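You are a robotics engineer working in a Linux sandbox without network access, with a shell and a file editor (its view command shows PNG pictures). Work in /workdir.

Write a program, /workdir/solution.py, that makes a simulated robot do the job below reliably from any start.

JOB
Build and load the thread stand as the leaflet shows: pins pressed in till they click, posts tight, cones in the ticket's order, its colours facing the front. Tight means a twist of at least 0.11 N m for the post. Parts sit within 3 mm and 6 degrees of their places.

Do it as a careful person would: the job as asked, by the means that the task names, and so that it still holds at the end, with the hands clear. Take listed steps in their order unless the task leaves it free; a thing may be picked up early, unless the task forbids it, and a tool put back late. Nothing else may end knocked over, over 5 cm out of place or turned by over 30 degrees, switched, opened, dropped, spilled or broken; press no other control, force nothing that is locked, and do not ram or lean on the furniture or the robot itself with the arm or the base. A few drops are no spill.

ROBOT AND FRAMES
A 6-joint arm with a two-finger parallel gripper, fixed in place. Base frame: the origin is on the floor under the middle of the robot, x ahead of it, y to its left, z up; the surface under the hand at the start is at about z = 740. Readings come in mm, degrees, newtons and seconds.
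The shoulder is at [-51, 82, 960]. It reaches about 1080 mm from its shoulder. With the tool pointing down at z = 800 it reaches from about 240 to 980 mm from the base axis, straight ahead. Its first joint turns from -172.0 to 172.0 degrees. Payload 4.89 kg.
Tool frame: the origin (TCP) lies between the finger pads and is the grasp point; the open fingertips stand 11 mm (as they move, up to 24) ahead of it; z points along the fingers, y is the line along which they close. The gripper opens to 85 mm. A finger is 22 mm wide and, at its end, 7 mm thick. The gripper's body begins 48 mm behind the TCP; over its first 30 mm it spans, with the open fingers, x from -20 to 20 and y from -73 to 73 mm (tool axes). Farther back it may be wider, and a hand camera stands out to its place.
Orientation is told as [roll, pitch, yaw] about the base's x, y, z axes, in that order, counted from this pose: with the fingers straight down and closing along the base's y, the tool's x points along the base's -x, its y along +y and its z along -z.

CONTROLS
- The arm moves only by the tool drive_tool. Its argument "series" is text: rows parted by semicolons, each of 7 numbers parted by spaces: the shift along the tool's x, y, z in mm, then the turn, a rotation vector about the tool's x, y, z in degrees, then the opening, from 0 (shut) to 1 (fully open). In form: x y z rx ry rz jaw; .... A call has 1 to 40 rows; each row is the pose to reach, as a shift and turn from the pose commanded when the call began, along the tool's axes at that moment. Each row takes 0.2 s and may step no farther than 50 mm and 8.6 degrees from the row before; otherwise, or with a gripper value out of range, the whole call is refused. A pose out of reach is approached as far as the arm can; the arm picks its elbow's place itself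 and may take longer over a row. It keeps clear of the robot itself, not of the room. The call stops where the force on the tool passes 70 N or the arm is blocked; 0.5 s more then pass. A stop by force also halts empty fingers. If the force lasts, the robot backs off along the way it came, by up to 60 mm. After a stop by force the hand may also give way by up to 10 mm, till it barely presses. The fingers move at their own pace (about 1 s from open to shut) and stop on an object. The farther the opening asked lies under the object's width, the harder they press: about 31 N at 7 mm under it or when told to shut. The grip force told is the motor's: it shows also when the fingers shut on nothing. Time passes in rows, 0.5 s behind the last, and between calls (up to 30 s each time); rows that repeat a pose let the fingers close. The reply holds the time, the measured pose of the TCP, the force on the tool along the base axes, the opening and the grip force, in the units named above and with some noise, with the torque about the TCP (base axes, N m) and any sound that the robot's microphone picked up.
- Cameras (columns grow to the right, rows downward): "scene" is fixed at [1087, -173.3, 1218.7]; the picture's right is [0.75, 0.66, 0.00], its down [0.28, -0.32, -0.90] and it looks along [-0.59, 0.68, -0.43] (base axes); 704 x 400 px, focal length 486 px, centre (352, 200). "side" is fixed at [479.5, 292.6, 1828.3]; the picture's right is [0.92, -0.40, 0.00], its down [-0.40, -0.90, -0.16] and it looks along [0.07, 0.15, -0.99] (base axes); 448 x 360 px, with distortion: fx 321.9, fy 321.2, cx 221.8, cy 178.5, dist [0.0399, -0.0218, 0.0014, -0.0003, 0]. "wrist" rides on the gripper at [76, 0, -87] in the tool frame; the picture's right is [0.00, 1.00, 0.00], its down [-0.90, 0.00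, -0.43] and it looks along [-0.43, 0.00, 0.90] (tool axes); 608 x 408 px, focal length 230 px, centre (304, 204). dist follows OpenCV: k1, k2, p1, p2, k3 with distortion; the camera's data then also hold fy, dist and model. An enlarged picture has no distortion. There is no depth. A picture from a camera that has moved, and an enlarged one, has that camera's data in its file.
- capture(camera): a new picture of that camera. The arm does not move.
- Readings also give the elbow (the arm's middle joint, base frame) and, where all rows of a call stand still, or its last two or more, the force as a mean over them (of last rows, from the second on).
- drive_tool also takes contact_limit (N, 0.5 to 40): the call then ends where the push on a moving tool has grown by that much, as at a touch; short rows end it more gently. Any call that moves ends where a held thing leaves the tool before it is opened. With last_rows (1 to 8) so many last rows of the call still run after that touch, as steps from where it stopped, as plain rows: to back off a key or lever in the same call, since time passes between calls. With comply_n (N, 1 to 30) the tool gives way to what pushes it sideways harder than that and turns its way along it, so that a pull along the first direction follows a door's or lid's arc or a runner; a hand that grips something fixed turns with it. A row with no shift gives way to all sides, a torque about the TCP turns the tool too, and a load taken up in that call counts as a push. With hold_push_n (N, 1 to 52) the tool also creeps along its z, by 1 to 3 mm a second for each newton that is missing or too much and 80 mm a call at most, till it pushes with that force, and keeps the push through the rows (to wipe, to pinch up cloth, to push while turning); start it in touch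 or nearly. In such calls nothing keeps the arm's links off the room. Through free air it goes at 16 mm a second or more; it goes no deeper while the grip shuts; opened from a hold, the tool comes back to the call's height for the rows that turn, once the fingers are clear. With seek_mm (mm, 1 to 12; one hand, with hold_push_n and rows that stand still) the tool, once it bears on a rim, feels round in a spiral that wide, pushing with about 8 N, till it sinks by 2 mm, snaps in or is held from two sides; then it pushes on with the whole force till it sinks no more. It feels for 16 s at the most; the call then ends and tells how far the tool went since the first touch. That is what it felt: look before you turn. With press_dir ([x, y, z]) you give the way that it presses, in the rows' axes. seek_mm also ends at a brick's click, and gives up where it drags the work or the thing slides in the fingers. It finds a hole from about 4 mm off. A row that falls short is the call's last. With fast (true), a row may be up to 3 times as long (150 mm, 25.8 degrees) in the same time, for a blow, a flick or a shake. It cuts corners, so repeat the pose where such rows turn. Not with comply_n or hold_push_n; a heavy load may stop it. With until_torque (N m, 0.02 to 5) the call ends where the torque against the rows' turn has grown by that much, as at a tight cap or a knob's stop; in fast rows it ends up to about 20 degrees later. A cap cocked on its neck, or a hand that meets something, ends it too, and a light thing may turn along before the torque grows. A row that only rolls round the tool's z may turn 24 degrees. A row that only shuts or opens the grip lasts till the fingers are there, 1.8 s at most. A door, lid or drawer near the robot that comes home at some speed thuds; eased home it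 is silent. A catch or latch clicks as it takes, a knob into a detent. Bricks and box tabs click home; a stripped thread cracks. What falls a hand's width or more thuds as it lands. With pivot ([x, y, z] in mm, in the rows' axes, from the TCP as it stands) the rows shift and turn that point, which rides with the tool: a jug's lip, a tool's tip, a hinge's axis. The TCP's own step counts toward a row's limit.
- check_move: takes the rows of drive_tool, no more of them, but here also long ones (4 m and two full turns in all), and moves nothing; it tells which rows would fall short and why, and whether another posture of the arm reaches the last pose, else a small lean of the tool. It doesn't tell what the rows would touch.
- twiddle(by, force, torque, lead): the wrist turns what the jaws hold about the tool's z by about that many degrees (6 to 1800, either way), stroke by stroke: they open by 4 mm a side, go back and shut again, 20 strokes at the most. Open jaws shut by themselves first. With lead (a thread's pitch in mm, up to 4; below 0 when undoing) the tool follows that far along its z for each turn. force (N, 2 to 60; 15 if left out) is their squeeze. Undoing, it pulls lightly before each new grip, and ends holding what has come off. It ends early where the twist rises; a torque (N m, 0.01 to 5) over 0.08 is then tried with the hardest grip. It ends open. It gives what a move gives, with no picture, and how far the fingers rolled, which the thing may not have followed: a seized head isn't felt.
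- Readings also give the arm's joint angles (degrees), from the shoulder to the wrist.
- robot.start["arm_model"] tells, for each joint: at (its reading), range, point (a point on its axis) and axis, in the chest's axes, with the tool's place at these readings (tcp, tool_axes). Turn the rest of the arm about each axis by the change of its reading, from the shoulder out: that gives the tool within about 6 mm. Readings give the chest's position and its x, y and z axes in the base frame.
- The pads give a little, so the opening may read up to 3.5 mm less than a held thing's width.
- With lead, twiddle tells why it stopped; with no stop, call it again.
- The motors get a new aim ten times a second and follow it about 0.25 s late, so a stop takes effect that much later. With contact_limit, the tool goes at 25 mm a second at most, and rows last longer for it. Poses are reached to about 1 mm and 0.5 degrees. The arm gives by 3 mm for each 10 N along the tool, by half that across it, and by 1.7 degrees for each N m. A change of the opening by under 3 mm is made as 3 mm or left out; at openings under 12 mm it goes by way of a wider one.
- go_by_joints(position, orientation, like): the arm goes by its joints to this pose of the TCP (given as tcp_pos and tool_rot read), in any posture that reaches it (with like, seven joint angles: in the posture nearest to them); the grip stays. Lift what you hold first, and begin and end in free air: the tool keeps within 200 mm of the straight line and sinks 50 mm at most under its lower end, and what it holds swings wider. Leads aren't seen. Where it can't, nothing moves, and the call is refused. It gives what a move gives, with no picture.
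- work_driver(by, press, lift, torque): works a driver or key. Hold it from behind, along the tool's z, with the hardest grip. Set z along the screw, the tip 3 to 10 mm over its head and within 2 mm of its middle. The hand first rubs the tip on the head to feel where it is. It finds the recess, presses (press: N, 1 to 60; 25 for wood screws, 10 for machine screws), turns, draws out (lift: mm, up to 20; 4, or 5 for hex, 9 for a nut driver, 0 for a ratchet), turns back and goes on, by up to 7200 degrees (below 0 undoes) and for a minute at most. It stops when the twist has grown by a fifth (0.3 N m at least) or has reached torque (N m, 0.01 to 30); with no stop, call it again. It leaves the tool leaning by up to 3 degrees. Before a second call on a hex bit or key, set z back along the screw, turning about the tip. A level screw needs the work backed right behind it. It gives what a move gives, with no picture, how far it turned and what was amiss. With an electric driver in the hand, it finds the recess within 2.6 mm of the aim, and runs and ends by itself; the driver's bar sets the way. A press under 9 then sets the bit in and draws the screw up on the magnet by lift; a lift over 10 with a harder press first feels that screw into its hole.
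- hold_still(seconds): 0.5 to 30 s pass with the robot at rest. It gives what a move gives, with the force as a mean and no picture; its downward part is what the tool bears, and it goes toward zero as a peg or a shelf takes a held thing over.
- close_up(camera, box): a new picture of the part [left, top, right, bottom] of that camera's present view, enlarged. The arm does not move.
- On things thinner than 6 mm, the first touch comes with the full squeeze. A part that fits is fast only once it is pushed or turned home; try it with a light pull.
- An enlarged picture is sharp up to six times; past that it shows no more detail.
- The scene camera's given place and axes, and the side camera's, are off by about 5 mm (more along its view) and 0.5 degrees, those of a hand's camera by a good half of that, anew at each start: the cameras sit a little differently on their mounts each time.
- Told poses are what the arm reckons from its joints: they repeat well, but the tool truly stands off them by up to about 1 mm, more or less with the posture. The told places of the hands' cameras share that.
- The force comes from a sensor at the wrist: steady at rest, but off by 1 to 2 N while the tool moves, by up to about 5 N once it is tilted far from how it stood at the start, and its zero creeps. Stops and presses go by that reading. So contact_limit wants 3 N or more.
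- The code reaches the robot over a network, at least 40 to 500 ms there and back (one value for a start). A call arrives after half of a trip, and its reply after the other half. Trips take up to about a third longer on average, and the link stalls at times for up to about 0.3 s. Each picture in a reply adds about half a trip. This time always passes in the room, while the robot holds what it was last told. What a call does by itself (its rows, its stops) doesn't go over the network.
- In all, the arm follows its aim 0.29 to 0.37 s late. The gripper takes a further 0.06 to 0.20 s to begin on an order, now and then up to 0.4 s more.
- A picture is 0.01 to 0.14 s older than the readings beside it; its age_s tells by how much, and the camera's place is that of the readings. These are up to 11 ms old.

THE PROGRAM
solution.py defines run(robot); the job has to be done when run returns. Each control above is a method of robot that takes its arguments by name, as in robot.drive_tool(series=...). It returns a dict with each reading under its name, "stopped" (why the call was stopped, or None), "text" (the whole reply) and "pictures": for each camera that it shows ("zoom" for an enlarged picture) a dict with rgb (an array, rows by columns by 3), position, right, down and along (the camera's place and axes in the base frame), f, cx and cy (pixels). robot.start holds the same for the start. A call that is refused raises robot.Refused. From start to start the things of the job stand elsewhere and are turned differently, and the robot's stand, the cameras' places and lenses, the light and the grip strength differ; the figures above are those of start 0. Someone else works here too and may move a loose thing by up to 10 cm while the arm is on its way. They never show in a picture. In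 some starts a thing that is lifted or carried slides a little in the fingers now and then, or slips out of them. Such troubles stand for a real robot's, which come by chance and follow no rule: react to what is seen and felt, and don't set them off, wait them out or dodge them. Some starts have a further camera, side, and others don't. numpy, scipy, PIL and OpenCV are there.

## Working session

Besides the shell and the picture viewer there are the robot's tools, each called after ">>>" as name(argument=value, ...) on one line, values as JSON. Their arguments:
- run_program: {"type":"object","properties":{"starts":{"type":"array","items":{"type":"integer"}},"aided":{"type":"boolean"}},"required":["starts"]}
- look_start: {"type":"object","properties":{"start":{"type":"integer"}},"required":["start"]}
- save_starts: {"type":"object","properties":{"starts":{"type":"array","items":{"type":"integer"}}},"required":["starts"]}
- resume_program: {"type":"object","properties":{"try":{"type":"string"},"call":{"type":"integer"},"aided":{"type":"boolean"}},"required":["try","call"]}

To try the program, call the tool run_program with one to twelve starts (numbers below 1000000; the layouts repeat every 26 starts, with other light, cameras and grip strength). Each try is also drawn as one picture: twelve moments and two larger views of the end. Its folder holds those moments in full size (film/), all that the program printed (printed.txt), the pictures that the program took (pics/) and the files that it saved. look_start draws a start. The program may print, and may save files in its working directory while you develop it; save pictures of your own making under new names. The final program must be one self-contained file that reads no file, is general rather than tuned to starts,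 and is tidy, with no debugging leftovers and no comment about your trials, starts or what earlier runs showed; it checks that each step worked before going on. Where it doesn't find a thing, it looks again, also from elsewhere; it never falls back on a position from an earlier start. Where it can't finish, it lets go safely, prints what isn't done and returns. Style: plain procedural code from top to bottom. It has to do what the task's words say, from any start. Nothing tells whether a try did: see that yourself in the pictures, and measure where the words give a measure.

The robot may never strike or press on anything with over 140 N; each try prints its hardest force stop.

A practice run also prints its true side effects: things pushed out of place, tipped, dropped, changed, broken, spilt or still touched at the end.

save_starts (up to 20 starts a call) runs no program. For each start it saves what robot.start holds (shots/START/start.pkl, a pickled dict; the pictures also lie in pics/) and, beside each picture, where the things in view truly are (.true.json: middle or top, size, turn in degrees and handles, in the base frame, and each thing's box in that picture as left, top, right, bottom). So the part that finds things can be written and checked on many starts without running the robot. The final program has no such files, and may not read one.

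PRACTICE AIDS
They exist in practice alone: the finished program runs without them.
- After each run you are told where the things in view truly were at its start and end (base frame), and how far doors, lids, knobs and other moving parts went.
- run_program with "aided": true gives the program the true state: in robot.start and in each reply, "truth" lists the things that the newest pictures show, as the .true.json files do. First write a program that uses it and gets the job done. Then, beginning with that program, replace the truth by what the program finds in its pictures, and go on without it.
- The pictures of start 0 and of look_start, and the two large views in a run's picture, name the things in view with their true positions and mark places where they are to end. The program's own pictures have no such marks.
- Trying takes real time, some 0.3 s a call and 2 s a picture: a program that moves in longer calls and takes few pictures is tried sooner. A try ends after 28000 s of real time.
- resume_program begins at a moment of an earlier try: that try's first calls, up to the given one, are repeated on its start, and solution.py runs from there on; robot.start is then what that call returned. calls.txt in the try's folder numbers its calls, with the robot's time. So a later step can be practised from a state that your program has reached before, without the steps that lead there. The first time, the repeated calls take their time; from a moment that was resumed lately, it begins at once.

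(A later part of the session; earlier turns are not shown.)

```bash
cd /workdir && cat src/g_lost.py
```

```text
# ---------------------------------------------------------------- finding a part that has fallen

UNSURE = 0.4
UPRIGHT_EDGES = {"pin": pin_edges, "post": post_edges, "seat": seat_edges, "cone": cone_edges, "rail": rail_edges,
                 "ticket": racked_ticket_edges}


def ramp(value, low, high):
    return np.clip((value - low) / (high - low), 0, 1)


def scale_of(pic):
    """Pixels to the millimetre, near the table."""
    return 0.9 * pic["f"] / (pic["eye"][2, 3] - TABLE)


def cover(pic, solids):
    """The pixels that these solids take up; each comes with the pose of its thing."""
    mask = np.zeros_like(pic["clear"])
    for pose, (place, half, _) in solids:
        corners = project(pic, apply(pose @ place, brick(half[0], half[1], -half[2], half[2])))
        cv2.fillConvexPoly(mask, cv2.convexHull(np.clip(corners, -9999, 9999).astype(np.int32)), 1)
    return mask


def likeness(pic, part):
    """How much each pixel looks like this part, from 0 to 1."""
    tint = cv2.GaussianBlur(pic["log"], (0, 0), 1.2) - state.table
    light, red, blue = tint.mean(-1), tint[..., 0] - tint[..., 1], tint[..., 2] - tint[..., 1]
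    steel = ramp(blue, 0.02, 0.05) * ramp(blue, 0.16, 0.12) * ramp(np.abs(red), 0.12, 0.08) * ramp(light, 0.42, 0.3) * ramp(light, -0.9, -0.7)
    if part["kind"] == "pin":
        return steel
    if part["kind"] == "post":
        wide, narrow = (cv2.getStructuringElement(cv2.MORPH_ELLIPSE, (2 * int(mm * scale_of(pic)) + 1,) * 2) for mm in (6.5, 4))
        return np.maximum(steel, cv2.dilate(ramp(cv2.morphologyEx(light, cv2.MORPH_TOPHAT, wide), 0.2, 0.4), narrow))
    if part["kind"] == "seat":
        return ramp(light, -0.3, -0.5) * ramp(np.ptp(tint, axis=-1), 0.25, 0.15)
    if part["kind"] == "rail":
        return ramp(blue, 0.15, 0.3) * ramp(red, 0.02, 0.08)
    if part["kind"] == "cone":
        own = part["colour"][[0, 2]] - part["colour"][1]
        share = (red * own[0] + blue * own[1]) / (own @ own)
        return ramp(share, 0.3, 0.6) * ramp(np.hypot(red - share * own[0], blue - share * own[1]) / np.linalg.norm(own), 0.5, 0.3)
    paper = ramp(tint.min(-1), 0.1, 0.25) * (1 - (1 - UNSURE) * cover(pic, [(pose_of(one("base")), SOLIDS["base"][0])]))
    return np.maximum(paper, ramp(np.ptp(tint, axis=-1), 0.2, 0.35) * ~is_wood(tint))


def add_matte(pic, part):
    """Notes where the picture may show the part; behind the hand and the known things that is unsure."""
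    known = cover(pic, [(pose_of(thing), solid) for thing in state.things
                        for solid in SOLIDS[thing["kind"]][thing["kind"] in ("base", "holder", "leaflet", "stand"):]])
    matte = likeness(pic, part).astype(np.float32)
    pic["matte"] = np.where(pic["clear"] < 0.5, UNSURE, np.where(known > 0.5, np.minimum(matte, UNSURE), matte))


def read_matte(pic, pixels, blur):
    return np.nan_to_num(sample(cv2.GaussianBlur(pic["matte"], (0, 0), blur * scale_of(pic)), pixels), nan=UNSURE)


def add_grain(pic):
    """Notes which way the picture's edges run, as a doubled angle; faint edges count like strong ones."""
    smooth = cv2.GaussianBlur(pic["log"], (0, 0), 1.0)
    slope = cv2.Sobel(smooth, -1, 1, 0) + 1j * cv2.Sobel(smooth, -1, 0, 1)
    square = (slope ** 2).sum(-1)
    field = cv2.GaussianBlur(np.dstack([square.real, square.imag, (np.abs(slope) ** 2).sum(-1)]), (0, 0), 1.2)
    pic["grain"] = field[..., :2] / (field[..., 2:] + np.median(field[..., 2])) * pic["clear"][..., None]


def alignment(pics, model, pose, offsets=np.zeros((1, 3))):
    """How well the pictures' edges run along the model's, for each offset from this pose."""
    total = 0
    for pic in pics:
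        points, _, normals, _ = lay_out(pic, model, pose)
        doubled = np.column_stack([normals[:, 0] ** 2 - normals[:, 1] ** 2, 2 * normals.prod(1)])
        total += np.nan_to_num((sample(pic["grain"], project(pic, apply(pose, points + offsets[:, None]))) * doubled).sum(-1)).mean(1)
    return total / len(pics)


def scatter(poses, kind, mm, count):
    """Random poses that move a part by about mm from these; the first stays as it is."""
    poses = poses[np.arange(count) % len(poses)].copy()
    size = state.dice.random((count, 1)) ** 0.5
    size[0] = 0
    half = np.ptp(np.vstack(PIECES[kind]), axis=0) / 2
    angles = mm / np.array([half[1:].max(), half[::2].max(), np.inf if kind in ROUND else half[:2].max()])
    poses[:, :3, :3] = poses[:, :3, :3] @ Rotation.from_rotvec(size * state.dice.normal(0, angles, (count, 3))).as_matrix()
    poses[:, :3, 3] += size * state.dice.normal(0, mm, (count, 3))
    return poses


def placed(poses, points):
    return points @ poses[:, :3, :3].transpose(0, 2, 1) + poses[:, None, :3, 3]


def chords(places, kind, count):
    """Random poses amid these places, with the part's length along the line between two of them."""
    a, b = places[state.dice.integers(len(places), size=(2, count))] + state.dice.normal(0, 2, (2, count, 3))
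    across = np.cross(b - a, state.dice.normal(0, 1, (count, 3)))
    axes = np.stack([b - a, across, np.cross(b - a, across)], -1)
    poses = np.tile(np.eye(4), (count, 1, 1))
    poses[:, :3, :3] = np.roll(axes / np.linalg.norm(axes, axis=1, keepdims=True), -(kind in ROUND), -1)
    poses[:, :3, 3] = (a + b) / 2
    return poses


def body_points(kind):
    """Points spread through a part, about its middle."""
    lengths = [np.ptp(piece, axis=0).max() for piece in PIECES[kind]]
    points = []
    for piece, length in zip(PIECES[kind], lengths):
        count = 4 + int(36 * length / sum(lengths))
        a, b = piece[state.dice.integers(len(piece), size=(2, count))]
        points.append(0.9 * (a + (b - a) * state.dice.random((count, 1))) + 0.1 * piece.mean(0))
    return np.vstack(points) - MIDDLES[kind]


def rough_poses(pics, kind, around, reach):
    """Poses of the part's middle that cover most of its mattes."""
    ticks = np.arange(-reach, reach, 4.0)
    places = np.stack(np.meshgrid(around[0] + ticks, around[1] + ticks, TABLE + np.arange(4, 195 if kind == "rail" else 130, 4.0)), -1)
    scores = np.prod([read_matte(pic, project(pic, places), 2) + 0.1 for pic in pics], axis=0)
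    places = places.reshape(-1, 3)[np.argsort(-scores.ravel())[:8000]]
    places = places[gap_to_all(places) > 1]
    body = body_points(kind)
    found = []
    while len(places) > 3 and len(found) < 6:
        near = np.linalg.norm(places - places[0], axis=1) < 15 + 0.5 * np.ptp(body, axis=0).max()
        poses, places = chords(places[near][:2500 if kind == "rail" else 600], kind, 10000), places[~near]
        for mm, count in ((1, 10000), (8, 4000), (5, 3000), (3, 2000), (2, 2000)):
            poses = scatter(poses, kind, mm, count)
            points = placed(poses, body)
            scores = -1e9 * (points[..., 2].min(1) < TABLE - 6)
            for pic in pics:
                sight = np.einsum("ni,nij->nj", poses[:, :3, 3] - pic["eye"][:3, 3], poses[:, :3, :3])
                area = np.linalg.norm(sight / body.std(0), axis=1) / np.linalg.norm(sight, axis=1)
                scores += area * (read_matte(pic, project(pic, points), 1.5).mean(1) - 0.45)
            poses = poses[np.argsort(-scores)[:count // 100]]
        found.append((scores.max(), poses[0]))
    return [pose for _, pose in sorted(found, key=lambda option: -option[0])[:3]]


def settle(pics, kind, pose):
    """Brings a pose of the part's middle to where its outline fits best and it rests on something. Gives (score, pose of its foot)."""
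    to_foot = shift(*-MIDDLES[kind])
    model, spheres = moved_model(lambda eye: silhouette(kind, eye), to_foot), beads_at(to_foot, PART_BEADS[kind])
    for mm in (6, 5, 4, 3, 2, 2, 1.5, 1, 1, 0.7, 0.5):
        poses = scatter(pose[None], kind, mm, 300)
        width, scores = np.clip(mm, 1.0, 3.0), 0
        for pic in pics:
            points, _, normals, contrast = lay_out(pic, model, pose)
            pixels, step = project(pic, placed(poses, points)), normals * scale_of(pic)
            inside, outside = read_matte(pic, np.array([pixels + (width + 1) * step, pixels - (width + 1) * step]), width / 2)
            image = cv2.GaussianBlur(pic["log"], (0, 0), max(0.8, width / 4 * scale_of(pic)))
            scores += (inside - outside + 0.5 * agreement(image, pixels, step, contrast, width / 2)).mean(1) / len(pics)
        scores -= 0.5 * (kind == "rail") * np.abs(poses[:, 2, 1:3]).min(1)
        tipped = (poses[:, 2, 2] < 0.98) | (kind not in ROUND)
        room = (gap_to_all(placed(poses, spheres[:, :3]), most=30.0) - spheres[:, 3]).min(1)
        best = np.argmax(scores - tipped * (0.03 * np.clip(-room, 0, 10) + 0.006 * (poses[:, 2, 3] - pose[2, 3])))
        pose = poses[best]
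    score = scores[best] - 0.03 * tipped[best] - 0.02 * min(max(room[best], -room[best] * tipped[best]), 15)
    return (score + alignment(pics, model, pose)[0]) / 2, pose @ to_foot


def face_rail(pics, pose):
    """A rail's outline leaves two faces for its eyelets: takes the one where they shine, or else the hidden one."""
    def shine(option):
        rings = np.vstack([ring(4, 12.5, EITHER, 8, x)[:, :3] for x in HOLES])
        steps = [np.nan_to_num(sample(pic["log"], project(pic, apply(option, rings))) - sample(pic["log"], project(pic, apply(option, rings + [15, 0, 0]))))
                 for pic in pics if unit(apply(inverse(option), pic["eye"][:3, 3]))[2] > 0.25]
        return sum(np.percentile(step[:, 1], 60) - 0.15 for step in steps)

    return max((pose @ shift(x, 0, 6) @ turn(x=flip) @ shift(z=-6) for x in sorted(range(-12, 13, 2), key=abs) for flip in (0, 180)), key=shine)


def face_ticket(pics, pose):
    """A ticket's outline leaves four ways for its print: takes the one that reads right, or else one that hides it."""
    def reads(option):
        return sum(in_order(patch_colours(pic, option)) - 0.3 for pic in pics if unit(apply(inverse(option), pic["eye"][:3, 3]))[1] < -0.25)

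    return max((pose @ shift(z=24) @ turn(*half) @ shift(z=-24) for half in np.vstack([np.zeros(3), 180 * np.eye(3)])),
               key=lambda option: reads(option) + 0.01 * option[2, 2])


def stand_upright(pics, kind, pose):
    """Fits the edges of the part standing upright about here. Gives (score, pose)."""
    pose = shift(*apply(pose, MIDDLES[kind]) - MIDDLES[kind]) @ turn(z=heading(pose[:2, 0]))
    pose = refine(pics, UPRIGHT_EDGES[kind], pose, (5, 5, 5, 0, 0, 0 if kind in ROUND else 2), 3.0)
    return np.mean([match(pic, UPRIGHT_EDGES[kind], pose) for pic in pics]), pose


def standing_posts(pics, around, reach):
    """An upright post mirrors what is round it, so it is sought by its edges alone."""
    def model(eye):
        return np.vstack([silhouette("post", eye), ring(10.8, 149, EITHER)])

    found = []
    tiles, ticks = np.arange(-(reach // 60), reach // 60 + 1) * 60, np.arange(-30, 30, 1.5)
    offsets = np.array([(x, y, 0) for x in ticks for y in ticks])
    for x, y, z in itertools.product(tiles, tiles, (0, 4, 20, 25)):
        pose = shift(around[0] + x, around[1] + y, TABLE + z)
        scores = alignment(pics, model, pose, offsets)
        pose = pose @ shift(*offsets[scores.argmax()])
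        gaps = gap_to_all(apply(pose, [(0, 0, 0), (0, 0, 30), (0, 0, 100)]))
        if gaps[0] < 3 < gaps[1:].min():
            found.append((scores.max(), pose))
    return found


def best_pose(pics, part, around, reach):
    """(score, pose) of what looks most like the part within reach of this point."""
    kind = part["kind"]
    for pic in pics:
        add_matte(pic, part)
        add_grain(pic)
    found = [settle(pics, kind, pose @ turn(x=flip)) for pose in rough_poses(pics, kind, around, reach)
             for flip in (0, 180 if kind in ROUND else 90)]
    found += standing_posts(pics, around, reach) if kind == "post" else []
    dbg("found", kind, *[f"{s:.2f}{dbg_err(kind, p)}" for s, p in sorted(found, key=lambda f: -f[0])[:3]])  #D
    score, pose = max(found, key=lambda option: option[0], default=(0, None))
    if score > 0 and kind not in ROUND:
        pose = face_rail(pics, pose) if kind == "rail" else face_ticket(pics, pose)
    return score, pose


def views(point, size):
    """Close pictures of what lies within size of this point, from four sides."""
    pics = []
    for u, v in ((0, -190), (190, -30), (0, 70), (-190, -30)):
        eye = point + base_pose()[:3, :3] @ (u, v, 0)
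        hover(hand_pose((*eye[:2], 1000), base_yaw()) @ shift(x=-CAMERA[0, 3]))
        pics.append(close_picture(point, size))
    return pics


def confirm(part, point):
    """The part's pose, if it lies about this point."""
    kind = part["kind"]
    size = MIDDLES[kind].max() + (185 if kind == "rail" else 35)
    pics = views(point, size)
    score, pose = best_pose(pics, part, point, size)
    dbg_tag("confirm", kind=kind, part=part, where=point, size=size)  #D
    if score < 0.47:
        return None
    if tilt_of(pose) < {"pin": 4, "post": 4, "ticket": 0}.get(kind, 12):
        upright_score, upright = stand_upright(pics, kind, pose)
        dbg("upright", upright_score, upright[2, 3], dbg_err(kind, upright))  #D
        if upright_score > 0.55:
            return upright
    return pose


def find_lost():
    """Searches for the lost part, first round where it was last, then all over the bench."""
    part = state.lost
    kind, last = part["kind"], np.r_[apply(part["pose"], MIDDLES[part["kind"]])[:2], TABLE + 25]
    pics = [look_down(point, base_yaw()) for point in (last, base_pose()[:3, 3])]
    check_base(pics[1])
    take_stock(pics, [other for other in LOOSE if other != kind])
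    farther = [apply(base_pose(), (u, v, 0)) for u in (-440, -220, 0, 200, 400) for v in (-140, 90)]
    for point in [last] + sorted(farther, key=lambda point: np.linalg.norm(point - last)):
        score, pose = best_pose(views(point, 170), part, point, 170)
        dbg_tag("search", kind=kind, part=part, where=point, size=170)  #D
        pose = confirm(part, apply(pose, MIDDLES[kind])) if score > 0.35 else None
        if pose is not None:
            state.things.append(dict(part, pose=pose))
            state.lost = None
            return state.things[-1]
    raise Failure(f"the {kind} that fell was not found")
```

```bash
cd /workdir && cat src/h_handle.py
```

```text
# ---------------------------------------------------------------- taking a part that stands upright

# height: where on the part the pads pinch it; depth: how far ahead of the TCP that is;
# width: how wide it is there; open, loose: openings to approach it and to let it go;
# rise: from the grip up to free air; entry: from its place up to free air; match: least match from close by.
GRIPS = {kind: SimpleNamespace(**dict(zip("height depth width open loose rise entry match".split(), values))) for kind, values in {
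    "pin": (42, 5, 12, 34, 28, 52, 40, 0.65),
    "post": (140, 4, 21.7, 44, 38, 55, 55, 0.45),
    "seat": (11.5, 18, 24.6, 46, 34, 40, 64, 0.55),
    "cone": (50, 14, 39.2, 60, 48, 50, 62, 0.5),
    "rail": (6, 20, 22, 40, 34, 40, 30, 0.25),
    "ticket": (35, 15, 2, 22, 14, 40, 20, 0.45)}.items()}


def column(pose, rise):
    return [raised(pose, by) for by in np.linspace(0, rise, 2 + int(rise / 15))]


def best_of(options):
    """The worth and the rest of the best of these (worth, ...); chance decides between near equals."""
    return max(options, key=lambda option: option[0] + state.dice.normal(0, 0.1 + 0.3 * state.setbacks), default=(-np.inf, None))


def release_opening(kind, width):
    return max(GRIPS[kind].loose, width + 8)


def plan_place(kind, held, width, goal):
    """(worth, hand pose) of the best way to hold the part, gripped like this, at its goal."""
    options = []
    for angle in range(0, 360, {"rail": 180, "ticket": 360}.get(kind, 15)):
        pose = goal @ turn(z=angle) @ inverse(held)
        path = column(pose, GRIPS[kind].entry)
        room = clearance(path, hand_beads(release_opening(kind, width))) if all(map(reachable, path)) else -np.inf
        if room > -3:
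            options.append((min(room, 12) - abs(wrap(unfold(pose)[3] - base_yaw())) / 60, pose))
    return best_of(options)


def grasp_pose(kind, pose, yaw, lean):
    return hand_pose(apply(pose, (0, 0, GRIPS[kind].height)), yaw, lean) @ shift(z=-GRIPS[kind].depth)


def plan_grasp(part, goal):
    """The hand's yaw and lean with most room, both where the part stands and where it goes; None if it has none."""
    kind, pose, grip = part["kind"], pose_of(part), GRIPS[part["kind"]]
    sight = beads(CAMERA[:3, 3] * 0.85, CAMERA[:3, 3] * 0.3 + [0, 0, grip.rise], 4) if kind in ROUND else np.zeros((0, 4))
    options = []
    for lean in (0, 7, 14, 21, 28, -10):
        at_goal = 12 if kind == "ticket" else plan_place(kind, inverse(grasp_pose(kind, np.eye(4), 0, lean)), grip.width, goal)[0]
        for angle in range(0, 360, 15 if kind in ROUND else 180):
            yaw = angle + (base_yaw() if kind in ROUND else heading(pose[:2, 0]))
            path = column(grasp_pose(kind, pose, yaw, lean), grip.rise + 10)
            room = clearance(path, hand_beads(grip.open), [part, part["on"]]) if all(map(reachable, path)) else -1
            if room > 0:
                room = min(room, clearance(path[-2:-1], np.vstack([BODY_BEADS, sight]), [part]) + 4)
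                options.append((min(room, 11) + min(at_goal, 8) - abs(lean) / 5 - abs(wrap(yaw - base_yaw())) / 90, (yaw, lean)))
    dbg("grasp", kind, *best_of(options))  #D
    return best_of(options)[1]


def locate(part):
    """Measures an upright part from close by."""
    kind, pose = part["kind"], pose_of(part)
    if kind == "rail":
        pic = wide_picture()
    else:
        pic = close_picture(apply(pose, UPRIGHT_EDGES[kind](apply(inverse(pose), hand_now()[:3, 3]))[:, :3]))
    seen, score = fit(pic, UPRIGHT_EDGES[kind], pose, 5, 0 if kind in ROUND else 2, 0.7)
    dbg_tag("locate", kind=kind, est=seen, guess=pose)  #D
    dbg("locate", kind, score, seen[:2, 3] - pose[:2, 3], dbg_err(kind, seen))  #D
    if score < GRIPS[kind].match:
        miss(part, f"the {kind} is not where it was seen")
    return seen


def miss(part, why):
    """After a first miss the bench is looked over again; after more, the part is searched for."""
    if state.setbacks and part["on"] is not one("stand"):
        lose(part, pose_of(part))
    raise Trouble(why)


def pinch(part, pose, grasp, width, rise):
    """Comes down on the part that stands at this pose, shuts the fingers and lifts it."""
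    kind, opening = part["kind"], state.opening
    if feel(grasp, 5.0) and hand_now()[2, 3] > grasp[2, 3] + 2.5:
        withdraw(rise)
        miss(part, f"the fingers met something on the way to the {kind}")
    held = inverse(hand_now()) @ pose
    held[1, 3] += (inverse(grasp) @ hand_now())[1, 3]
    set_opening(0.0 if width < 45 else width - 12)
    dbg("width", state.reply["grip_width"], state.reply["grasp_force"], state.reply["force"])  #D
    if abs(state.reply["grip_width"] - width) > min(3.5, width / 2):
        set_opening(opening)
        withdraw(rise)
        miss(part, f"the fingers did not close on the {kind}")
    forget(part)
    state.held, state.opening = dict(part, on=None, pose=held), 0.0
    move(raised(state.aim, rise), 10.0)


def take_upright(part, yaw, lean):
    kind, grip, pose = part["kind"], GRIPS[part["kind"]], pose_of(part)
    travel(raised(grasp_pose(kind, pose, yaw, lean), grip.rise), grip.open)
    seen = locate(part)
    grasp = grasp_pose(kind, seen, yaw + wrap(heading(seen[:2, 0]) - heading(pose[:2, 0])), lean)
    move(raised(grasp, grip.rise - 5))
    pinch(part, seen, grasp, grip.width, grip.rise)


# ---------------------------------------------------------------- taking a fallen part and standing it up

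# Where a round part may be pinched across its axis, best first: height and width.
WAISTS = {"pin": [(35, 12), (46, 12), (23, 12)], "post": [(86, 14), (108, 14), (62, 14), (140, 22)],
          "seat": [(12, 25), (2.5, 44)], "cone": [(38, 40), (57, 38)]}
# From which tilt a part comes upright by itself when it is let go.
RIGHTING = {"pin": 3, "post": 3, "seat": 45, "cone": 12, "rail": 50, "ticket": 0}
# Where on the pads that may be: across, back from the tips, and how weak a hold it is.
PAD_POINTS = ((0, 13, 0), (4.5, 6.5, 0.4), (-4.5, 6.5, 0.4), (0, 3.7, 0.6), (7.3, 3.7, 1), (-7.3, 3.7, 1))
# A flat ticket is too thin for that: it is caught by the very tips, which then rub on what it lies on.
TIP_POINTS = ((0, 3, 0), (9.5, 2.5, 0), (-9.5, 2.5, 0))
MOST_SWING = 55.0


def pinches(kind, pose):
    """The ways to pinch a part that lies like this: (point, closing direction, width, drawback)."""
    if kind == "rail":
        ways = [((x, 0, 6), axis, width, abs(x) / 40) for x in (0, -45, 45, -100, 100, -145, 145) for axis, width in (((0, 1, 0), 22), ((0, 0, 1), 12))]
    elif kind == "ticket":
        ways = [((x, 0, z), (0, 1, 0), 2, 0) for x, z in ((0, 35), (0, 13), (-18, 24), (18, 24))]
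        ways += [((0, 0, z), (1, 0, 0), 60, abs(z - 36) / 10) for z in (36, 27, 12)] + [((0, 0, 24), (0, 0, 1), 48, 3)]
    else:
        level = heading(pose[2, :2]) + 90
        ways = [((0, 0, z), turn(z=level + spin)[:3, 0], width, rank) for rank, (z, width) in enumerate(WAISTS[kind]) for spin in range(0, 180, 15)]
        ways += [(MIDDLES[kind], (0, 0, 1), 69, 1)] * (kind == "pin")
    return [(apply(pose, point), side * pose[:3, :3] @ axis, width, drawback)
            for point, axis, width, drawback in ways for side in (1, -1) if abs(pose[2, :3] @ axis) < 0.55]


def swing_to_stand(held):
    """How far from the vertical the hand is when the part, held like this, is upright."""
    return 180 - tilt_of(held)


def fits_goal(kind, held, width, goal):
    """Whether a fallen part, gripped like this, can go straight to its place."""
    return kind in ("pin", "ticket") and swing_to_stand(held) < MOST_SWING + 3 and plan_place(kind, held, width, goal)[1] is not None


def plan_rescue(part, goal):
    """(hand pose, width, opening) of the best grip on a fallen part: one with room, and if possible one that can stand it up."""
    kind, pose = part["kind"], pose_of(part)
    options = []
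    for (point, closing, width, drawback), lean in itertools.product(pinches(kind, pose), (0, 20, -20, 35, -35, 45, -45)):
        across = unit(np.cross(closing, (0, 0, -1)))
        hand = shift(*point)
        hand[:3, :3] = np.column_stack([across, closing, np.cross(across, closing)])
        thin = kind == "ticket" and width > 2
        opening = min(85, width + (10 if thin else 16))
        shut, spread = finger_beads(width), hand_beads(opening)
        for x, z, weakness in TIP_POINTS if thin else PAD_POINTS:
            grasp = hand @ turn(y=lean) @ shift(-x, 0, z - finger_length(width))
            eased = raised(grasp, 3.5 * thin)
            room = clearance([eased], shut, [part], TABLE) if reachable(grasp) and reachable(raised(grasp, 90)) else -1
            room = min(room, clearance(column(eased, 90), spread, (), TABLE)) if room > 0 else room
            if room > 0:
                tilt_left = max(0, swing_to_stand(inverse(grasp) @ pose) - MOST_SWING)
                ease = 3 * min(room + thin, 2) + 0.4 * min(clearance(column(raised(grasp, 8), 80), spread, [part], TABLE), 10)
                gain = 6 if tilt_left <= RIGHTING[kind] else -tilt_left / 20
                options.append((ease + gain - drawback - weakness - abs(lean) / 50 - 6 * abs(closing[2]), (grasp, width, opening)))
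    options.sort(key=lambda option: -option[0])
    return best_of([(worth + 4 * fits_goal(kind, inverse(plan[0]) @ pose, plan[1], goal), plan) for worth, plan in options[:16]])[1]


def lay_flat(part):
    """Sets a pin's or the ticket's pose level on what it lies on, if it does lie level."""
    kind, pose = part["kind"], pose_of(part)
    if kind in ("pin", "ticket") and abs(tilt_of(pose) - 90) < 5 and (kind == "pin" or abs(pose[2, 0]) < 0.09):
        flat = shift(*apply(pose, MIDDLES[kind])) @ turn(z=heading(pose[:2, 2]) - 90) @ turn(x=-90) @ turn(z=180 * (pose[2, 1] > 0)) @ shift(*-MIDDLES[kind])
        gaps = gap_to_all(apply(flat, MIDDLES[kind] + [(0, 0, -15), (0, 0, 15)]) + [0, 0, 2], [part]) - 2 - (6 if kind == "pin" else 1)
        if np.abs(gaps).max() < 3 and np.ptp(gaps) < 0.5:
            part["pose"] = raised(flat, -gaps.mean())


def shove(part):
    """Pushes a part that the fingers cannot get round to where there is more room."""
    spheres = beads_at(pose_of(part), PART_BEADS[part["kind"]])
    options = []
    for angle, length in itertools.product(range(0, 360, 10), (40, 80, 130)):
        way = turn(z=angle + heading(pose_of(part)[:2, 2 if part["kind"] in ROUND else 0]))[:3, 0]
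        gaps = gap_to_things(spheres[:, :3] + [0, 0, 4] + np.outer(np.linspace(10, length, 6), way)[:, None], [part], 30.0) - spheres[:, 3]
        rear = spheres[np.argmin(spheres[:, :3] @ way - spheres[:, 3])]
        for aside in (0, 7, -7) if gaps.min() > -2 and on_bench(spheres[:, :3].mean(0) + length * way) > -20 else ():
            start = hand_pose(rear[:3] - way * (rear[3] + 13), heading(way) + 90) @ shift(aside, 0, 2.5 - finger_length(0))
            path = column(start, 60) + between(start, shift(*way * (length + 6)) @ start, 15)
            room = clearance(path, hand_beads(0), [part], TABLE)
            if room > 0 and all(map(reachable, path)):
                options.append((gaps[-1].mean() + min(room, 3) - length / 60, (start, path[-1])))
    if not options:
        raise Failure(f"the fallen {part['kind']} lies where the fingers cannot get at it")
    start, end = best_of(options)[1]
    dbg("shove", start[:3, 3], end[:3, 3])  #D
    travel(raised(start, 60), 0.0)
    lose(part, pose_of(part))
    if not feel(start, 5.0):
        feel(end, 8.0)
    withdraw(30)


def take_fallen(part, goal):
    """Tells whether the part is then held so that it can go straight to its place."""
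    lay_flat(part)
    plan = plan_rescue(part, goal)
    if plan is None:
        shove(part)
        return False
    grasp, width, opening = plan
    dbg("rescue", part["kind"], tilt_of(pose_of(part)), pose_of(part)[2, [1, 3]], "swing", 180 - tilt_of(grasp), swing_to_stand(inverse(grasp) @ pose_of(part)), width, (inverse(grasp) @ pose_of(part))[:3, 3])  #D
    travel(raised(grasp, 50), opening)
    pinch(part, pose_of(part), grasp, width, 50)
    return fits_goal(part["kind"], state.held["pose"], width, goal)


def on_bench(point):
    """How far this point lies within the area over which the job's things were spread."""
    return cv2.pointPolygonTest(state.bench, (float(point[0]), float(point[1])), True)


def free_spots(size):
    """Places on the table with this much room round them, or nearly; near ones first."""
    spots = [apply(base_pose(), (u, v, 8 - BASE_HEIGHT)) for u in range(-550, 450, 20) for v in range(-250, 250, 20)]
    spots = np.array([spot for spot in spots if on_bench(spot) > 30])
    worth = gap_to_things(spots, most=size) - np.linalg.norm(spots - state.aim[:3, 3], axis=1) / 25
    chosen = []
    for spot in spots[np.argsort(-worth)]:
        if len(chosen) < 14 and all(np.linalg.norm(spot - other) > 45 for other in chosen):
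            chosen.append(spot)
    return chosen


def set_down():
    """Stands the held part on a free spot, or lays it there to be taken anew; the ticket is laid face up."""
    part = state.held
    kind, held = part["kind"], part["pose"]
    up = -held[:3, 1] if kind == "ticket" else held[:3, 2]
    swing, axis = np.degrees(np.arccos(np.clip(-up[2], -1, 1))), np.cross(up, (0, 0, -1))
    if swing > 150:
        axis = np.copysign((1, 0, 0) if kind == "rail" else (0, 1, 0), axis)
    lay = kind == "pin" or (kind in ("post", "cone") and swing - MOST_SWING > RIGHTING[kind])
    swing = np.clip(swing - 90 * lay, -MOST_SWING, 70 if kind not in ROUND and swing > 120 else MOST_SWING)
    opening = min(85, state.reply["grip_width"] + (12 if kind == "ticket" else 22))
    body, hand = beads_at(held, PART_BEADS[kind]), hand_beads(opening)
    options = []
    for spot, yaw in itertools.product(free_spots(90.0), range(0, 360, 20)):
        pose = hand_pose((0, 0, 0), yaw) @ turn(*swing * unit(axis))
        spheres = beads_at(pose, np.vstack([body, hand]))
        pose = shift(*(spot - apply(pose @ held, MIDDLES[kind]))[:2], TABLE - (spheres[:, 2] - spheres[:, 3]).min()) @ pose
        retakes = [hand_pose(spot + [0, 0, 35], heading(-side * (pose @ held)[:2, 2]), side * 45) for side in (1, -1)] if lay else [pose]
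        retakes = list(filter(reachable, retakes))
        if retakes and all(map(reachable, column(pose, 110))):
            room = min(clearance(column(pose, 60) + retakes[:1] + [pose @ shift(z=-35)], hand, table=0), 25) + min(clearance([pose], body, table=0), 45)
            options.append((room + min(0, *(on_bench(bead) for bead in apply(pose, body[[0, -1], :3]))), pose))
    worth, pose = best_of(options)
    if pose is None:
        raise Failure(f"there is no room to set the {kind} down")
    dbg("set down", kind, lay, swing, worth, tilt_of(pose @ held), apply(inverse(base_pose()), pose[:3, 3]))  #D
    travel(raised(pose, 45))
    feel(raised(pose, -10), 4.0, 3.0)
    dbg("touch", hand_now()[2, 3] - pose[2, 3])  #D
    lose(part, hand_now() @ held)
    set_opening(opening)
    move(within_reach(state.aim @ shift(z=-35)), 15.0)
```

```bash
cd /workdir && cat src/i_steps.py src/z_debug.py; cat dev/x/drops.py; cat build.py
```

```text
# ---------------------------------------------------------------- putting a part in its place

def bring(goal):
    """Carries the held part to just above its goal and gives the hand's pose at the goal."""
    kind = state.held["kind"]
    for _ in range(3):
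        worth, home = plan_place(kind, state.held["pose"], state.reply["grip_width"], base_pose() @ goal)
        if home is None:
            raise Trouble(f"the hand has no room at the {kind}'s place")
        dbg("place", kind, worth, wrap(unfold(home)[3] - base_yaw()))  #D
        travel(raised(home, GRIPS[kind].entry))
        if not check_base(wide_picture()):
            return home
    raise Trouble("the base does not stay in its place")


def height_over(pose):
    return hand_now()[2, 3] - pose[2, 3]


def let_go(goal):
    part, state.held = state.held, None
    state.things.append(dict(part, on=one("base"), pose=goal))
    set_opening(release_opening(part["kind"], state.reply["grip_width"]))
    state.aim = hand_now()


def placed_part(kind, goal):
    return next((part for part in installed(kind) if apart(part["pose"], goal) < 1), None)


def reject(kind, goal, why):
    """Gives up a part as placed, so that it is looked for and taken again."""
    withdraw(45)
    lose(placed_part(kind, goal), base_pose() @ goal)
    raise Trouble(why)


def pat(kind, goal):
    """Lays the fingertips on a placed part's top. Gives the hand's pose for a part that is fully home."""
    opening = 15.0 if kind == "seat" else 0.0
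    top = apply(base_pose() @ goal, (0, 0, height_of(kind) + finger_length(opening) - 1))
    options = [hand_pose(top, base_yaw() + angle) for angle in range(0, 360, 30)]
    _, home = best_of([(min(clearance(column(pose, 60), hand_beads(opening), [placed_part(kind, goal)]), 12) - abs(wrap(unfold(pose)[3] - base_yaw())) / 60, pose)
                       for pose in options if reachable(pose)] or [(0, options[0])])
    travel(raised(home, 62 if kind in ("seat", "cone") else 25), opening)
    if not feel(raised(home, -5), 4.0, 2.0):
        reject(kind, goal, f"the {kind} is not in its place")
    dbg("pat", kind, height_over(home))  #D
    return home


def put_pin(goal):
    """Tells whether the pin clicked."""
    home = bring(goal)
    hole = base_pose() @ goal @ shift(z=12)
    seen, score = fit(close_picture(hole[:3, 3], 20), hole_edges, hole, 4, 0, 0.6)
    dbg("hole", score, (inverse(hole) @ seen)[:2, 3])  #D
    if score > 0.7:
        home = seen @ inverse(hole) @ home
    move(raised(home, 36))
    state.sounds = []
    feel(raised(home, -4), 8.0, 2.0)
    dbg("touch", height_over(home), untwist(inverse(home) @ hand_now())[:2])  #D
    for force in (26 if swing_to_stand(state.held["pose"]) < 30 else 15, 2):
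        if not clicked():
            drive([state.aim] * 12, hold_push_n=force, press_dir=list(-state.aim[2, :3]))
            dbg("pushed", force, height_over(home), (hand_now() - home)[:2, 3], state.reply["force"], state.sounds)  #D
    let_go(goal)
    withdraw(55)
    return clicked()


def clicked():
    return any("snap" in sound or "click" in sound for sound in state.sounds)


def press_pin(kind, goal):
    """Presses a pin home by its top. The arm gives outward under load, so it aims a little inward."""
    home = pat(kind, goal)
    if height_over(home) > 10.8:
        reject(kind, goal, "the pin is not in its hole")
    state.sounds = []
    for force in (25.0, 40.0):
        if not clicked():
            feel(shift(*3 * unit(FIRST_AXIS - home[:2, 3]), -16) @ home, force, 1.0)
            dbg("pressed", height_over(home), state.reply["force"], state.sounds)  #D
    if not clicked() and height_over(home) > 1.5:
        reject(kind, goal, "the pin did not go home")
    withdraw(30)


def put_post(goal):
    """Stands the post on its stud, where the thread begins."""
    home = bring(raised(goal, 5))
    feel(raised(home, -6), 4.0, 2.0)
    dbg("touch", height_over(home), untwist(inverse(home) @ hand_now())[:2])  #D
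    if height_over(home) < -3:
        raise Trouble("the post missed its stud")
    let_go(goal)
    return False


def screw_post(kind, goal):
    grasp = grasp_pose(kind, base_pose() @ raised(goal, 5), unfold(state.aim)[3], 0)
    if height_over(grasp) > 40:
        travel(raised(grasp, GRIPS[kind].rise), GRIPS[kind].open)
    feel(grasp, 5.0)
    set_opening(0.0)
    if abs(state.reply["grip_width"] - GRIPS[kind].width) > 3.5:
        set_opening(GRIPS[kind].open)
        reject(kind, goal, "the post does not stand on its stud")
    for _ in range(3):
        tight = "torque asked" in (call("twiddle", by=1800, lead=1.25, torque=0.2)["stopped"] or "")
        dbg("screwed", state.reply["text"].splitlines()[-3:])  #D
        if tight:
            break
    state.aim = hand_now()
    set_opening(GRIPS[kind].loose)
    if not tight:
        reject(kind, goal, "the post did not take its thread")
    withdraw(55)
    if abs(height_over(pat(kind, goal))) > 2.5:
        raise Failure("a post is tight, but not fully down")
    withdraw(25)


def slip_on(goal):
    """Lowers a seat, a cone or the rail over what holds it. Tells whether it was felt to arrive."""
    kind = state.held["kind"]
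    home = bring(goal)
    feel(raised(home, -4), 4.0, 3.0)
    height = height_over(home)
    dbg("touch", height, untwist(inverse(home) @ hand_now())[:2], state.reply["force"])  #D
    if height > (12 if kind == "rail" else 35):
        raise Trouble(f"the {kind} met something on its way down")
    let_go(goal)
    withdraw(50)
    return abs(height) < 2


def check_home(kind, goal):
    home = pat(kind, goal)
    if height_over(home) > 2:
        feel(raised(home, -8), 15.0, 1.0)
    if abs(height_over(home)) > 2.5:
        reject(kind, goal, f"the {kind} is not fully home")
    withdraw(45)


def put_ticket(goal):
    """Feels for the slot's rim, then lets the ticket in. A hand above it leans forward, to keep clear of the rail."""
    held, leans = state.held["pose"], swing_to_stand(state.held["pose"]) < 25

    def hand_for(height, tilt, along=0.0, back=0.0):
        return base_pose() @ goal @ shift(0, back, height) @ turn(x=tilt * leans) @ shift(z=along) @ inverse(held)

    travel(hand_for(14, 18, 32, -35))
    check_base(wide_picture())
    try:
        move(hand_for(14, 18, 32, -4.5), 10.0)
        feel(hand_for(14, 18, -4, -4.5), 3.5, 2.0)
        slid = (inverse(hand_for(14, 18, 0, -4.5) @ held) @ hand_now() @ held)[2, 3]
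        dbg("ticket slid", slid)  #D
        held = held @ shift(z=-slid * (slid > 1.5))
        move(hand_for(14, 18, 6, -4.5), 5.0)
        move(hand_for(19, 17), 5.0)
        for height, tilt in ((13, 15), (9, 12), (6, 8), (-2, 3.5)):
            touched = feel(hand_for(height, tilt), 4.0, 1.5)
            dbg("ticket", height, touched, untwist(inverse(base_pose() @ goal) @ hand_now() @ held), state.reply["force"])  #D
            if touched:
                break
        if (inverse(base_pose() @ goal) @ hand_now() @ held)[2, 3] > 11.5:
            raise Trouble("the ticket missed its slot")
        let_go(goal)
        move(hand_for(0, 7))
        set_opening(max(28, state.opening))
        glide([hand_for(*step) for step in ((1, 10), (2, 12), (7, 15), (15, 18), (22, 20))])
    finally:
        move(hand_for(30, 20), 10.0)
        move(hand_for(30, 20, 0, -70), 10.0)
    return False


def ticket_colours(pose):
    """Looks at the front of a ticket that stands at this pose."""
    options = [hand_pose(apply(pose, (0, -130, 300)), heading(pose[:2, 1]) + twisted) @ shift(*-CAMERA[:3, 3]) for twisted in (0, 60, -60, 90, -90)]
    hover(next(filter(reachable, options), options[0]))
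    return patch_colours(close_picture(apply(pose, brick(24, 1, 21, 27)), 25), pose)


def check_ticket(kind, goal):
    if not in_order(ticket_colours(base_pose() @ goal)):
        reject(kind, goal, "the ticket does not show its colours in the slot")


# ---------------------------------------------------------------- the leaflet's steps

# kind: how it is put in its place, and how it is made sure of if that did not show
METHODS = {"pin": (put_pin, press_pin), "post": (put_post, screw_post), "seat": (slip_on, check_home),
           "cone": (slip_on, check_home), "rail": (slip_on, check_home), "ticket": (put_ticket, check_ticket)}


def read_ticket():
    """The ticket's four colours from left to right; also notes which side is its front."""
    ticket = one("ticket")
    if pose_of(ticket)[:3, 1] @ base_pose()[:3, 1] < 0:
        ticket["pose"] = ticket["pose"] @ turn(z=180)
    for attempt in range(6):
        take_stock([look_down(pose_of(ticket)[:3, 3], base_yaw() + 15 * attempt, 1010)], LOOSE)
        colours = ticket_colours(pose_of(ticket))
        if colours is not None:
            return colours
        ticket["pose"] = ticket["pose"] @ turn(z=180)
    raise Failure("the ticket could not be read")


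def next_part(kind):
    """The nearest waiting part; of the cones, the one with the ticket's next colour."""
    parts = waiting(kind)
    if not parts:
        raise Failure(f"no {kind} is left")
    if kind == "cone":
        offset = np.mean([cone["colour"] for cone in installed(kind) + parts], axis=0) - np.mean(state.order, axis=0)  #D
        dbg("cones", np.array([np.linalg.norm(cone["colour"] - state.order[4 - len(parts)] - offset) for cone in parts], float))  #D
        return parts[pair_up(state.order[-len(parts):], [cone["colour"] for cone in parts])[0]]
    return min(parts, key=lambda part: np.hypot(*(pose_of(part)[:2, 3] - FIRST_AXIS)))


def stands_at(part, pose):
    offset = inverse(pose) @ pose_of(part)
    if part["kind"] == "ticket":
        return np.linalg.norm(offset[:3, 3]) < 8 and np.linalg.norm(untwist(offset)[3:]) < 20
    return np.hypot(*offset[:2, 3]) < 3 and -3 < offset[2, 3] < 8.5 and tilt_of(offset) < 3


def fetch(kind, goal):
    """Takes the next part, or the lost one. Tells whether it is then ready for its place, or in it already."""
    if state.lost:
        part = find_lost()
        if stands_at(part, base_pose() @ goal):
            part.update(on=one("base"), pose=goal)
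            return True
        for rack in (shift(z=8), shift(z=8) @ turn(z=180)):
            if kind == "ticket" and stands_at(part, pose_of(one("stand")) @ rack):
                part.update(on=one("stand"), pose=rack)
    else:
        twisted = state.dice.uniform(-40, 40) if state.setbacks else 0
        take_stock([look_down(pose_of(next_part(kind))[:3, 3], base_yaw() + twisted, 1010)], LOOSE)
        part = next_part(kind)
    plan = plan_grasp(part, base_pose() @ goal) if tilt_of(pose_of(part)) < 0.1 else None
    if plan is None:
        return take_fallen(part, base_pose() @ goal)
    take_upright(part, *plan)
    return True


def fit_part(kind, goal):
    """Gets one part from the bench into its place, and tries anew after a setback."""
    put, make_sure = METHODS[kind]
    state.setbacks = 0
    for _ in range(12):
        try:
            if state.held:
                set_down()
            if placed_part(kind, goal) or fetch(kind, goal):
                if not (state.held and put(goal)):
                    make_sure(kind, goal)
                return
        except Trouble as trouble:
            print("Trying again:", trouble)
            dbg("TROUBLE", trouble)  #D
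            state.setbacks += 1
    raise Failure(f"the {kind} could not be put in its place")


def check_cones():
    pic = look_down(base_pose()[:3, 3], base_yaw())
    plan_view(pic, TABLE)
    fits = [fit(pic, cone_edges, pose_of(cone), 3) for cone in installed("cone")]
    dbg("check cones", np.array([score for _, score in fits], float), pair_up(state.order, [thread_colour(pic, pose) for pose, _ in fits]))  #D
    if min(score for _, score in fits) < 0.4 or not in_order([thread_colour(pic, pose) for pose, _ in fits]):
        raise Failure("the cones do not stand in the ticket's order")


def stand_clear():
    """Sets down what the hand still holds and raises it."""
    try:
        if state.held:
            set_down()
        travel(within_reach(raised(state.aim, max(0.0, 1080 - state.aim[2, 3]))), 85.0)
    except (Trouble, Failure) as trouble:
        print("The hand could not be cleared:", trouble)


def run(robot):
    state.robot, state.reply, state.sounds = robot, robot.start, []
    state.aim, state.opening, state.mount = hand_now(), 85.0, np.eye(4)
    state.shoulder = robot.start["chest position"][2]
    state.things, state.held, state.lost = [], None, None
    state.dice, state.setbacks = np.random.default_rng(0), 0
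    steps = [("pin", [shift(x, 0, -12) for x in HOLES[::-1]]), ("post", [shift(x) for x in STUDS[::-1]]),
             ("seat", [shift(x) for x in HOLES]), ("cone", [shift(x, 0, 5) for x in HOLES]),
             ("rail", [shift(z=149)]), ("ticket", [shift(y=SLOT)])]
    try:
        get_bearings()
        while steps:
            kind, goals = steps[0]
            if kind == "cone":
                state.order = read_ticket()
            for goal in goals:
                fit_part(kind, goal)
            if kind == "cone":
                check_cones()
            steps.pop(0)
        print("Done.")
    except (Trouble, Failure) as trouble:
        print(f"Not done: {', '.join(kind + 's' * (len(goals) > 1) for kind, goals in steps)} ({trouble}).")
        dbg("FAILED", trouble)  #D
    finally:  #D
        dbg_save()  #D
    stand_clear()
import pickle  #D
LOG = dict(pics=[], notes=[])  #D
NAMES = {'seat': 'cone seat', 'cone': 'embroidery cone', 'rail': 'guide rail', 'ticket': 'colour ticket', 'pin': 'spool pin', 'post': 'post'}  #D
HEIGHT = dict(seat=22, cone=85, rail=12, ticket=48, pin=69, post=165)  #D
def dbg(*a):  #D
    with open('dbg.txt', 'a') as f: print(f"[{LOG.get('n', 0)}]", *[np.round(np.array(v, float), 2).tolist() if isinstance(v, (np.ndarray, float, np.floating)) else v for v in a], file=f)  #D
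def dbg_call(control, arguments):  #D
    LOG['n'] = LOG.get('n', 0) + 1  #D
    r = state.reply  #D
    if r.get('truth') and r.get('pictures'): LOG['truth'] = r['truth']  #D
    heard = [l for l in r['text'].splitlines() if l.startswith('heard')]  #D
    LOG['notes'].append((LOG['n'], control, {k: v for k, v in arguments.items() if k != 'series'}, {k: v for k, v in r.items() if k not in ('pictures', 'truth')}))  #D
    if r.get('stopped') or heard: dbg('   ', control, str(r['stopped'])[:17] + '..' + str(r['stopped'])[-28:], heard, r['tcp_pos'], r['force'], r['grip_width'])  #D
def dbg_pic(pic):  #D
    LOG['pics'].append(dict(n=LOG['n'], mount=state.mount, hand=hand_now(), width=state.reply['grip_width'], truth=state.reply.get('truth'), held=state.held and dict(state.held), things=[(t['kind'], pose_of(t), t['on'] and t['on']['kind']) for t in state.things]))  #D
def dbg_tag(tag, **kw):  #D
    LOG['pics'][-1].update(tag=tag, **kw)  #D
def dbg_err(kind, pose):  #D
    c = [t for t in LOG.get('truth', []) if t['name'] == NAMES.get(kind)]  #D
    if not c: return ''  #D
    mid = apply(pose, (0, 0, HEIGHT[kind] / 2))  #D
    t = min(c, key=lambda t: np.linalg.norm(t['centre'] - mid))  #D
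    return f"e{np.round(mid - t['centre'], 1).tolist()}t{tilt_of(pose):.0f}/{t['tilt']}"  #D
def dbg_world():  #D
    B = inverse(base_pose())  #D
    dbg('base', base_pose()[:2, 3], heading(base_pose()[:2, 0]), ' '.join(f"{t['kind']}{np.round((B @ pose_of(t))[:2, 3]).astype(int).tolist()}{t.get('match', 0):.2f}" for t in state.things if t['on'] is None))  #D
def dbg_save():  #D
    pickle.dump(LOG, open('log.pkl', 'wb'))  #D
import random
FORCE = dict(at=None, todo={})
_drive, _pinch, _fit_part, _run = drive, pinch, fit_part, run
def drive(poses, **options):
    if state.held is not None and FORCE['at'] is not None:
        if FORCE['at'] < len(poses) or options:
            k = 0 if options else FORCE['at']; FORCE['at'] = None
            ps = [state.aim] * 3 if options else poses[:k + 3][:40]
            wide = min(85, state.reply['grip_width'] + 25)
            rows = [np.r_[untwist(inverse(state.aim) @ p), (0 if i < k else wide) / 85] for i, p in enumerate(ps)]
            call("drive_tool", series="; ".join(" ".join(f"{v:.3f}" for v in row) for row in rows))
            dbg('FORCED DROP', state.held['kind'], hand_now()[:3, 3])
            state.opening = wide
            state.reply['stopped'] = 'the held thing left the tool'
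            check_grip()
        FORCE['at'] -= len(poses)
    return _drive(poses, **options)
def pinch(*a):
    _pinch(*a)
    if FORCE.pop('armed', None):
        FORCE['at'] = random.randint(2, 26)
def fit_part(kind, goal):
    FORCE['armed'] = random.random() < CHANCE.get(kind, 0)
    dbg('=====', kind, goal[0, 3])
    _fit_part(kind, goal)
CHANCE = dict(pin=.75, post=1, seat=.4, cone=.5, rail=1)
def run(robot):
    random.seed(int(robot.start['tcp_pos'][0] * 10) + int(robot.start['pictures']['wrist']['rgb'].sum()))
    _run(robot)
import sys, glob, re
final = 'final' in sys.argv
parts = [open(f).read() for f in sorted(glob.glob('/workdir/src/*.py'))]
extra = [a for a in sys.argv[1:] if a.endswith('.py')]
text = '\n\n'.join(p.rstrip('\n') + '\n' for p in parts + [open(e).read() for e in extra])
if final:
    text = ''.join(l for l in text.splitlines(True) if not l.rstrip().endswith('#D')).rstrip('\n') + '\n'
open('/workdir/solution.py', 'w').write(text)
compile(text, 'solution.py', 'exec'); print(len(text.splitlines()), 'lines')
```

```bash
cd /workdir && sed -i 's/^CHANCE = .*/CHANCE = dict(pin=.25, post=.4, seat=.0, cone=.0, rail=.6, ticket=1)/' dev/x/drops.py && python3 build.py dev/x/drops.py && cat dev/ed.py dev/v1.py dev/fin.py
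```

```text
1916 lines
def sub(f,a,b):
    f='/workdir/src/'+f; s=open(f).read(); assert s.count(a)==1,(f,s.count(a),a); open(f,'w').write(s.replace(a,b))
def span(f,a,b,new):
    f='/workdir/src/'+f; s=open(f).read(); i=s.index(a); j=s.index(b,i) if b else len(s); open(f,'w').write(s[:i]+new+s[j:])
import sys; sys.path.insert(0,'/workdir/dev')
from lg import *
L=load(sys.argv[1]); ns=[int(a) for a in sys.argv[2:]]
ims=[]
for e in L['pics']:
    if ns[0]<=e['n']<=ns[1]:
        im=cv2.imread(e['file']); cv2.putText(im,str(e['n']),(5,20),0,0.7,(0,0,255),2); ims.append(im)
cols=2 if len(ims)<=4 else 3
while len(ims)%cols: ims.append(ims[0]*0)
h,w=ims[0].shape[:2]
ims=[cv2.resize(i,(w,h)) for i in ims]
cv2.imwrite('/tmp/m.png',np.vstack([np.hstack(ims[i:i+cols]) for i in range(0,len(ims),cols)]))
"finder test: python3 dev/fin.py KIND [run-glob] [n]"
import sys,time; sys.path.insert(0,'/workdir/dev')
from lg import *
g=allsrc(); st=g['state']; st.dice=np.random.default_rng(int(os.environ.get('SEED',0)))
g['dbg']=lambda *a:0; g['dbg_err']=lambda *a:''
N={'seat': 'cone seat', 'cone': 'embroidery cone', 'rail': 'guide rail', 'ticket': 'colour ticket', 'pin': 'spool pin', 'post': 'post'}
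H=dict(seat=22, cone=85, rail=12, ticket=48, pin=69, post=165)
ORDER=[g['chroma'](np.log(np.array(c)+20.)-np.log(235)) for c in ((105,65,160),(220,155,185),(220,185,65),(70,125,70))]
def cases(kind,pat='*'):
    for d in sorted(glob.glob(W+'runs/'+pat)):
        if not os.path.exists(d+'/log.pkl') or int(os.path.basename(d)[:3])<16: continue
        try: L=load(d)
        except Exception: continue
        P=L['pics']; old='016_' in d
        idx=[i for i,e in enumerate(P) if e.get('tag') in (('zoom',) if old else ('search','confirm')) and e['kind']==kind]
        if old: idx=idx[2::3]
        if not idx: continue
        p0=picof(g,P[2]); g['plan_view'](p0,740)
        for i in idx:
            e=P[i]; es=P[i-(2 if old else 3):i+1]
            part=e.get('part') or dict(kind=kind)
            if kind=='cone' and old:
                prev=[x for x in P if x['n']<e['n'] and x.get('tag')=='locate'][-1]; pp=picof(g,prev); pp['table']=p0['table']
                part['colour']=g['thread_colour'](pp,prev['est'])
            tr=[t for x in P[max(0,i-(2 if old else 3)):i+1][::-1] for t in (x['truth'] or []) if t['name']==N[kind]]
            known=[g['apply'](Q,(0,0,H[kind]/2)) for k,Q,o in e['things'] if k==kind]
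            tr=[t for t in tr if all(np.linalg.norm(k-t['centre'])>12 for k in known)]
            yield dict(name=f"{e['run'][1:3]}.{e['run'][9:]}:{e['n']}",es=es,table=p0['table'],part=part,where=e['where'],size=e.get('size',170),truth=min(tr,key=lambda t:np.linalg.norm(t['centre']-e['where'])) if tr else None,truths=tr,things=e['things'],tag=e['tag'],mount=e['mount'])
def setup(c):
    st.table=c['table']; st.things=[dict(kind=k,on=None,pose=P) for k,P,o in c['things']]
    st.order=ORDER
    return [picof(g,x) for x in c['es']]
def matte_im(p): return np.clip(p['matte'][...,None]*[0,130,130]+bgr(p)*.55,0,255).astype(np.uint8)
if __name__=='__main__':
    kind=sys.argv[1]; ims=[]; ns=[int(a) for a in sys.argv[3:]]; T=[]; F=[]; seen={}
    for c in cases(kind,sys.argv[2] if len(sys.argv)>2 else '*'):
        if ns and c['es'][-1]['n'] not in ns: continue
        t=c['truth']; there=t is not None and np.abs(np.array(t['centre'][:2])-c['where'][:2]).max()<c['size']
        key=(c['name'].split(':')[0],there,tuple(t['centre']) if t else 0); seen[key]=seen.get(key,0)+1
        if not ns and seen[key]>(2 if there else 4): continue
        pics=setup(c); t0=time.time(); sc,P=g['best_pose'](pics,c['part'],c['where'],c['size']); dt=time.time()-t0
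        if t is not None and P is not None: t=min(c['truths'],key=lambda t:np.linalg.norm(g['apply'](P,(0,0,H[kind]/2))-t['centre']))
        err=g['apply'](P,(0,0,H[kind]/2))-t['centre'] if t is not None and P is not None else np.full(3,999.)
        ok=np.linalg.norm(err)<5 and abs(g['tilt_of'](P)-t['tilt'])<12
        (T if ok else F).append(round(float(sc),2))
        if ns or (there and not ok) or (ok and sc<.6) or (not ok and sc>.35):
            print(c['name'],c['tag'],f"{dt:.1f}s",'there' if there else 'away','OK' if ok else '--',f"{sc:.2f}",np.round(err).astype(int).tolist(),f"t{g['tilt_of'](P):.0f}/{t and t['tilt']}" if P is not None else '',flush=True)
            for p in pics if ns else pics[:1]:
                im=matte_im(p)
                if P is not None: draw(g,im,p,lambda eye:g['silhouette'](kind,eye),P)
                cv2.putText(im,c['name'],(3,24),0,.8,(0,0,255),2); ims.append(im)
    print('true',len(T),sorted(T)[:8],'false',len(F),sorted(F)[::-1][:8])
    if ims: mont(ims,2 if len(ims)<=4 else 4,out=f'/tmp/{kind}.png',sc=1 if len(ims)<=4 else .6)
```

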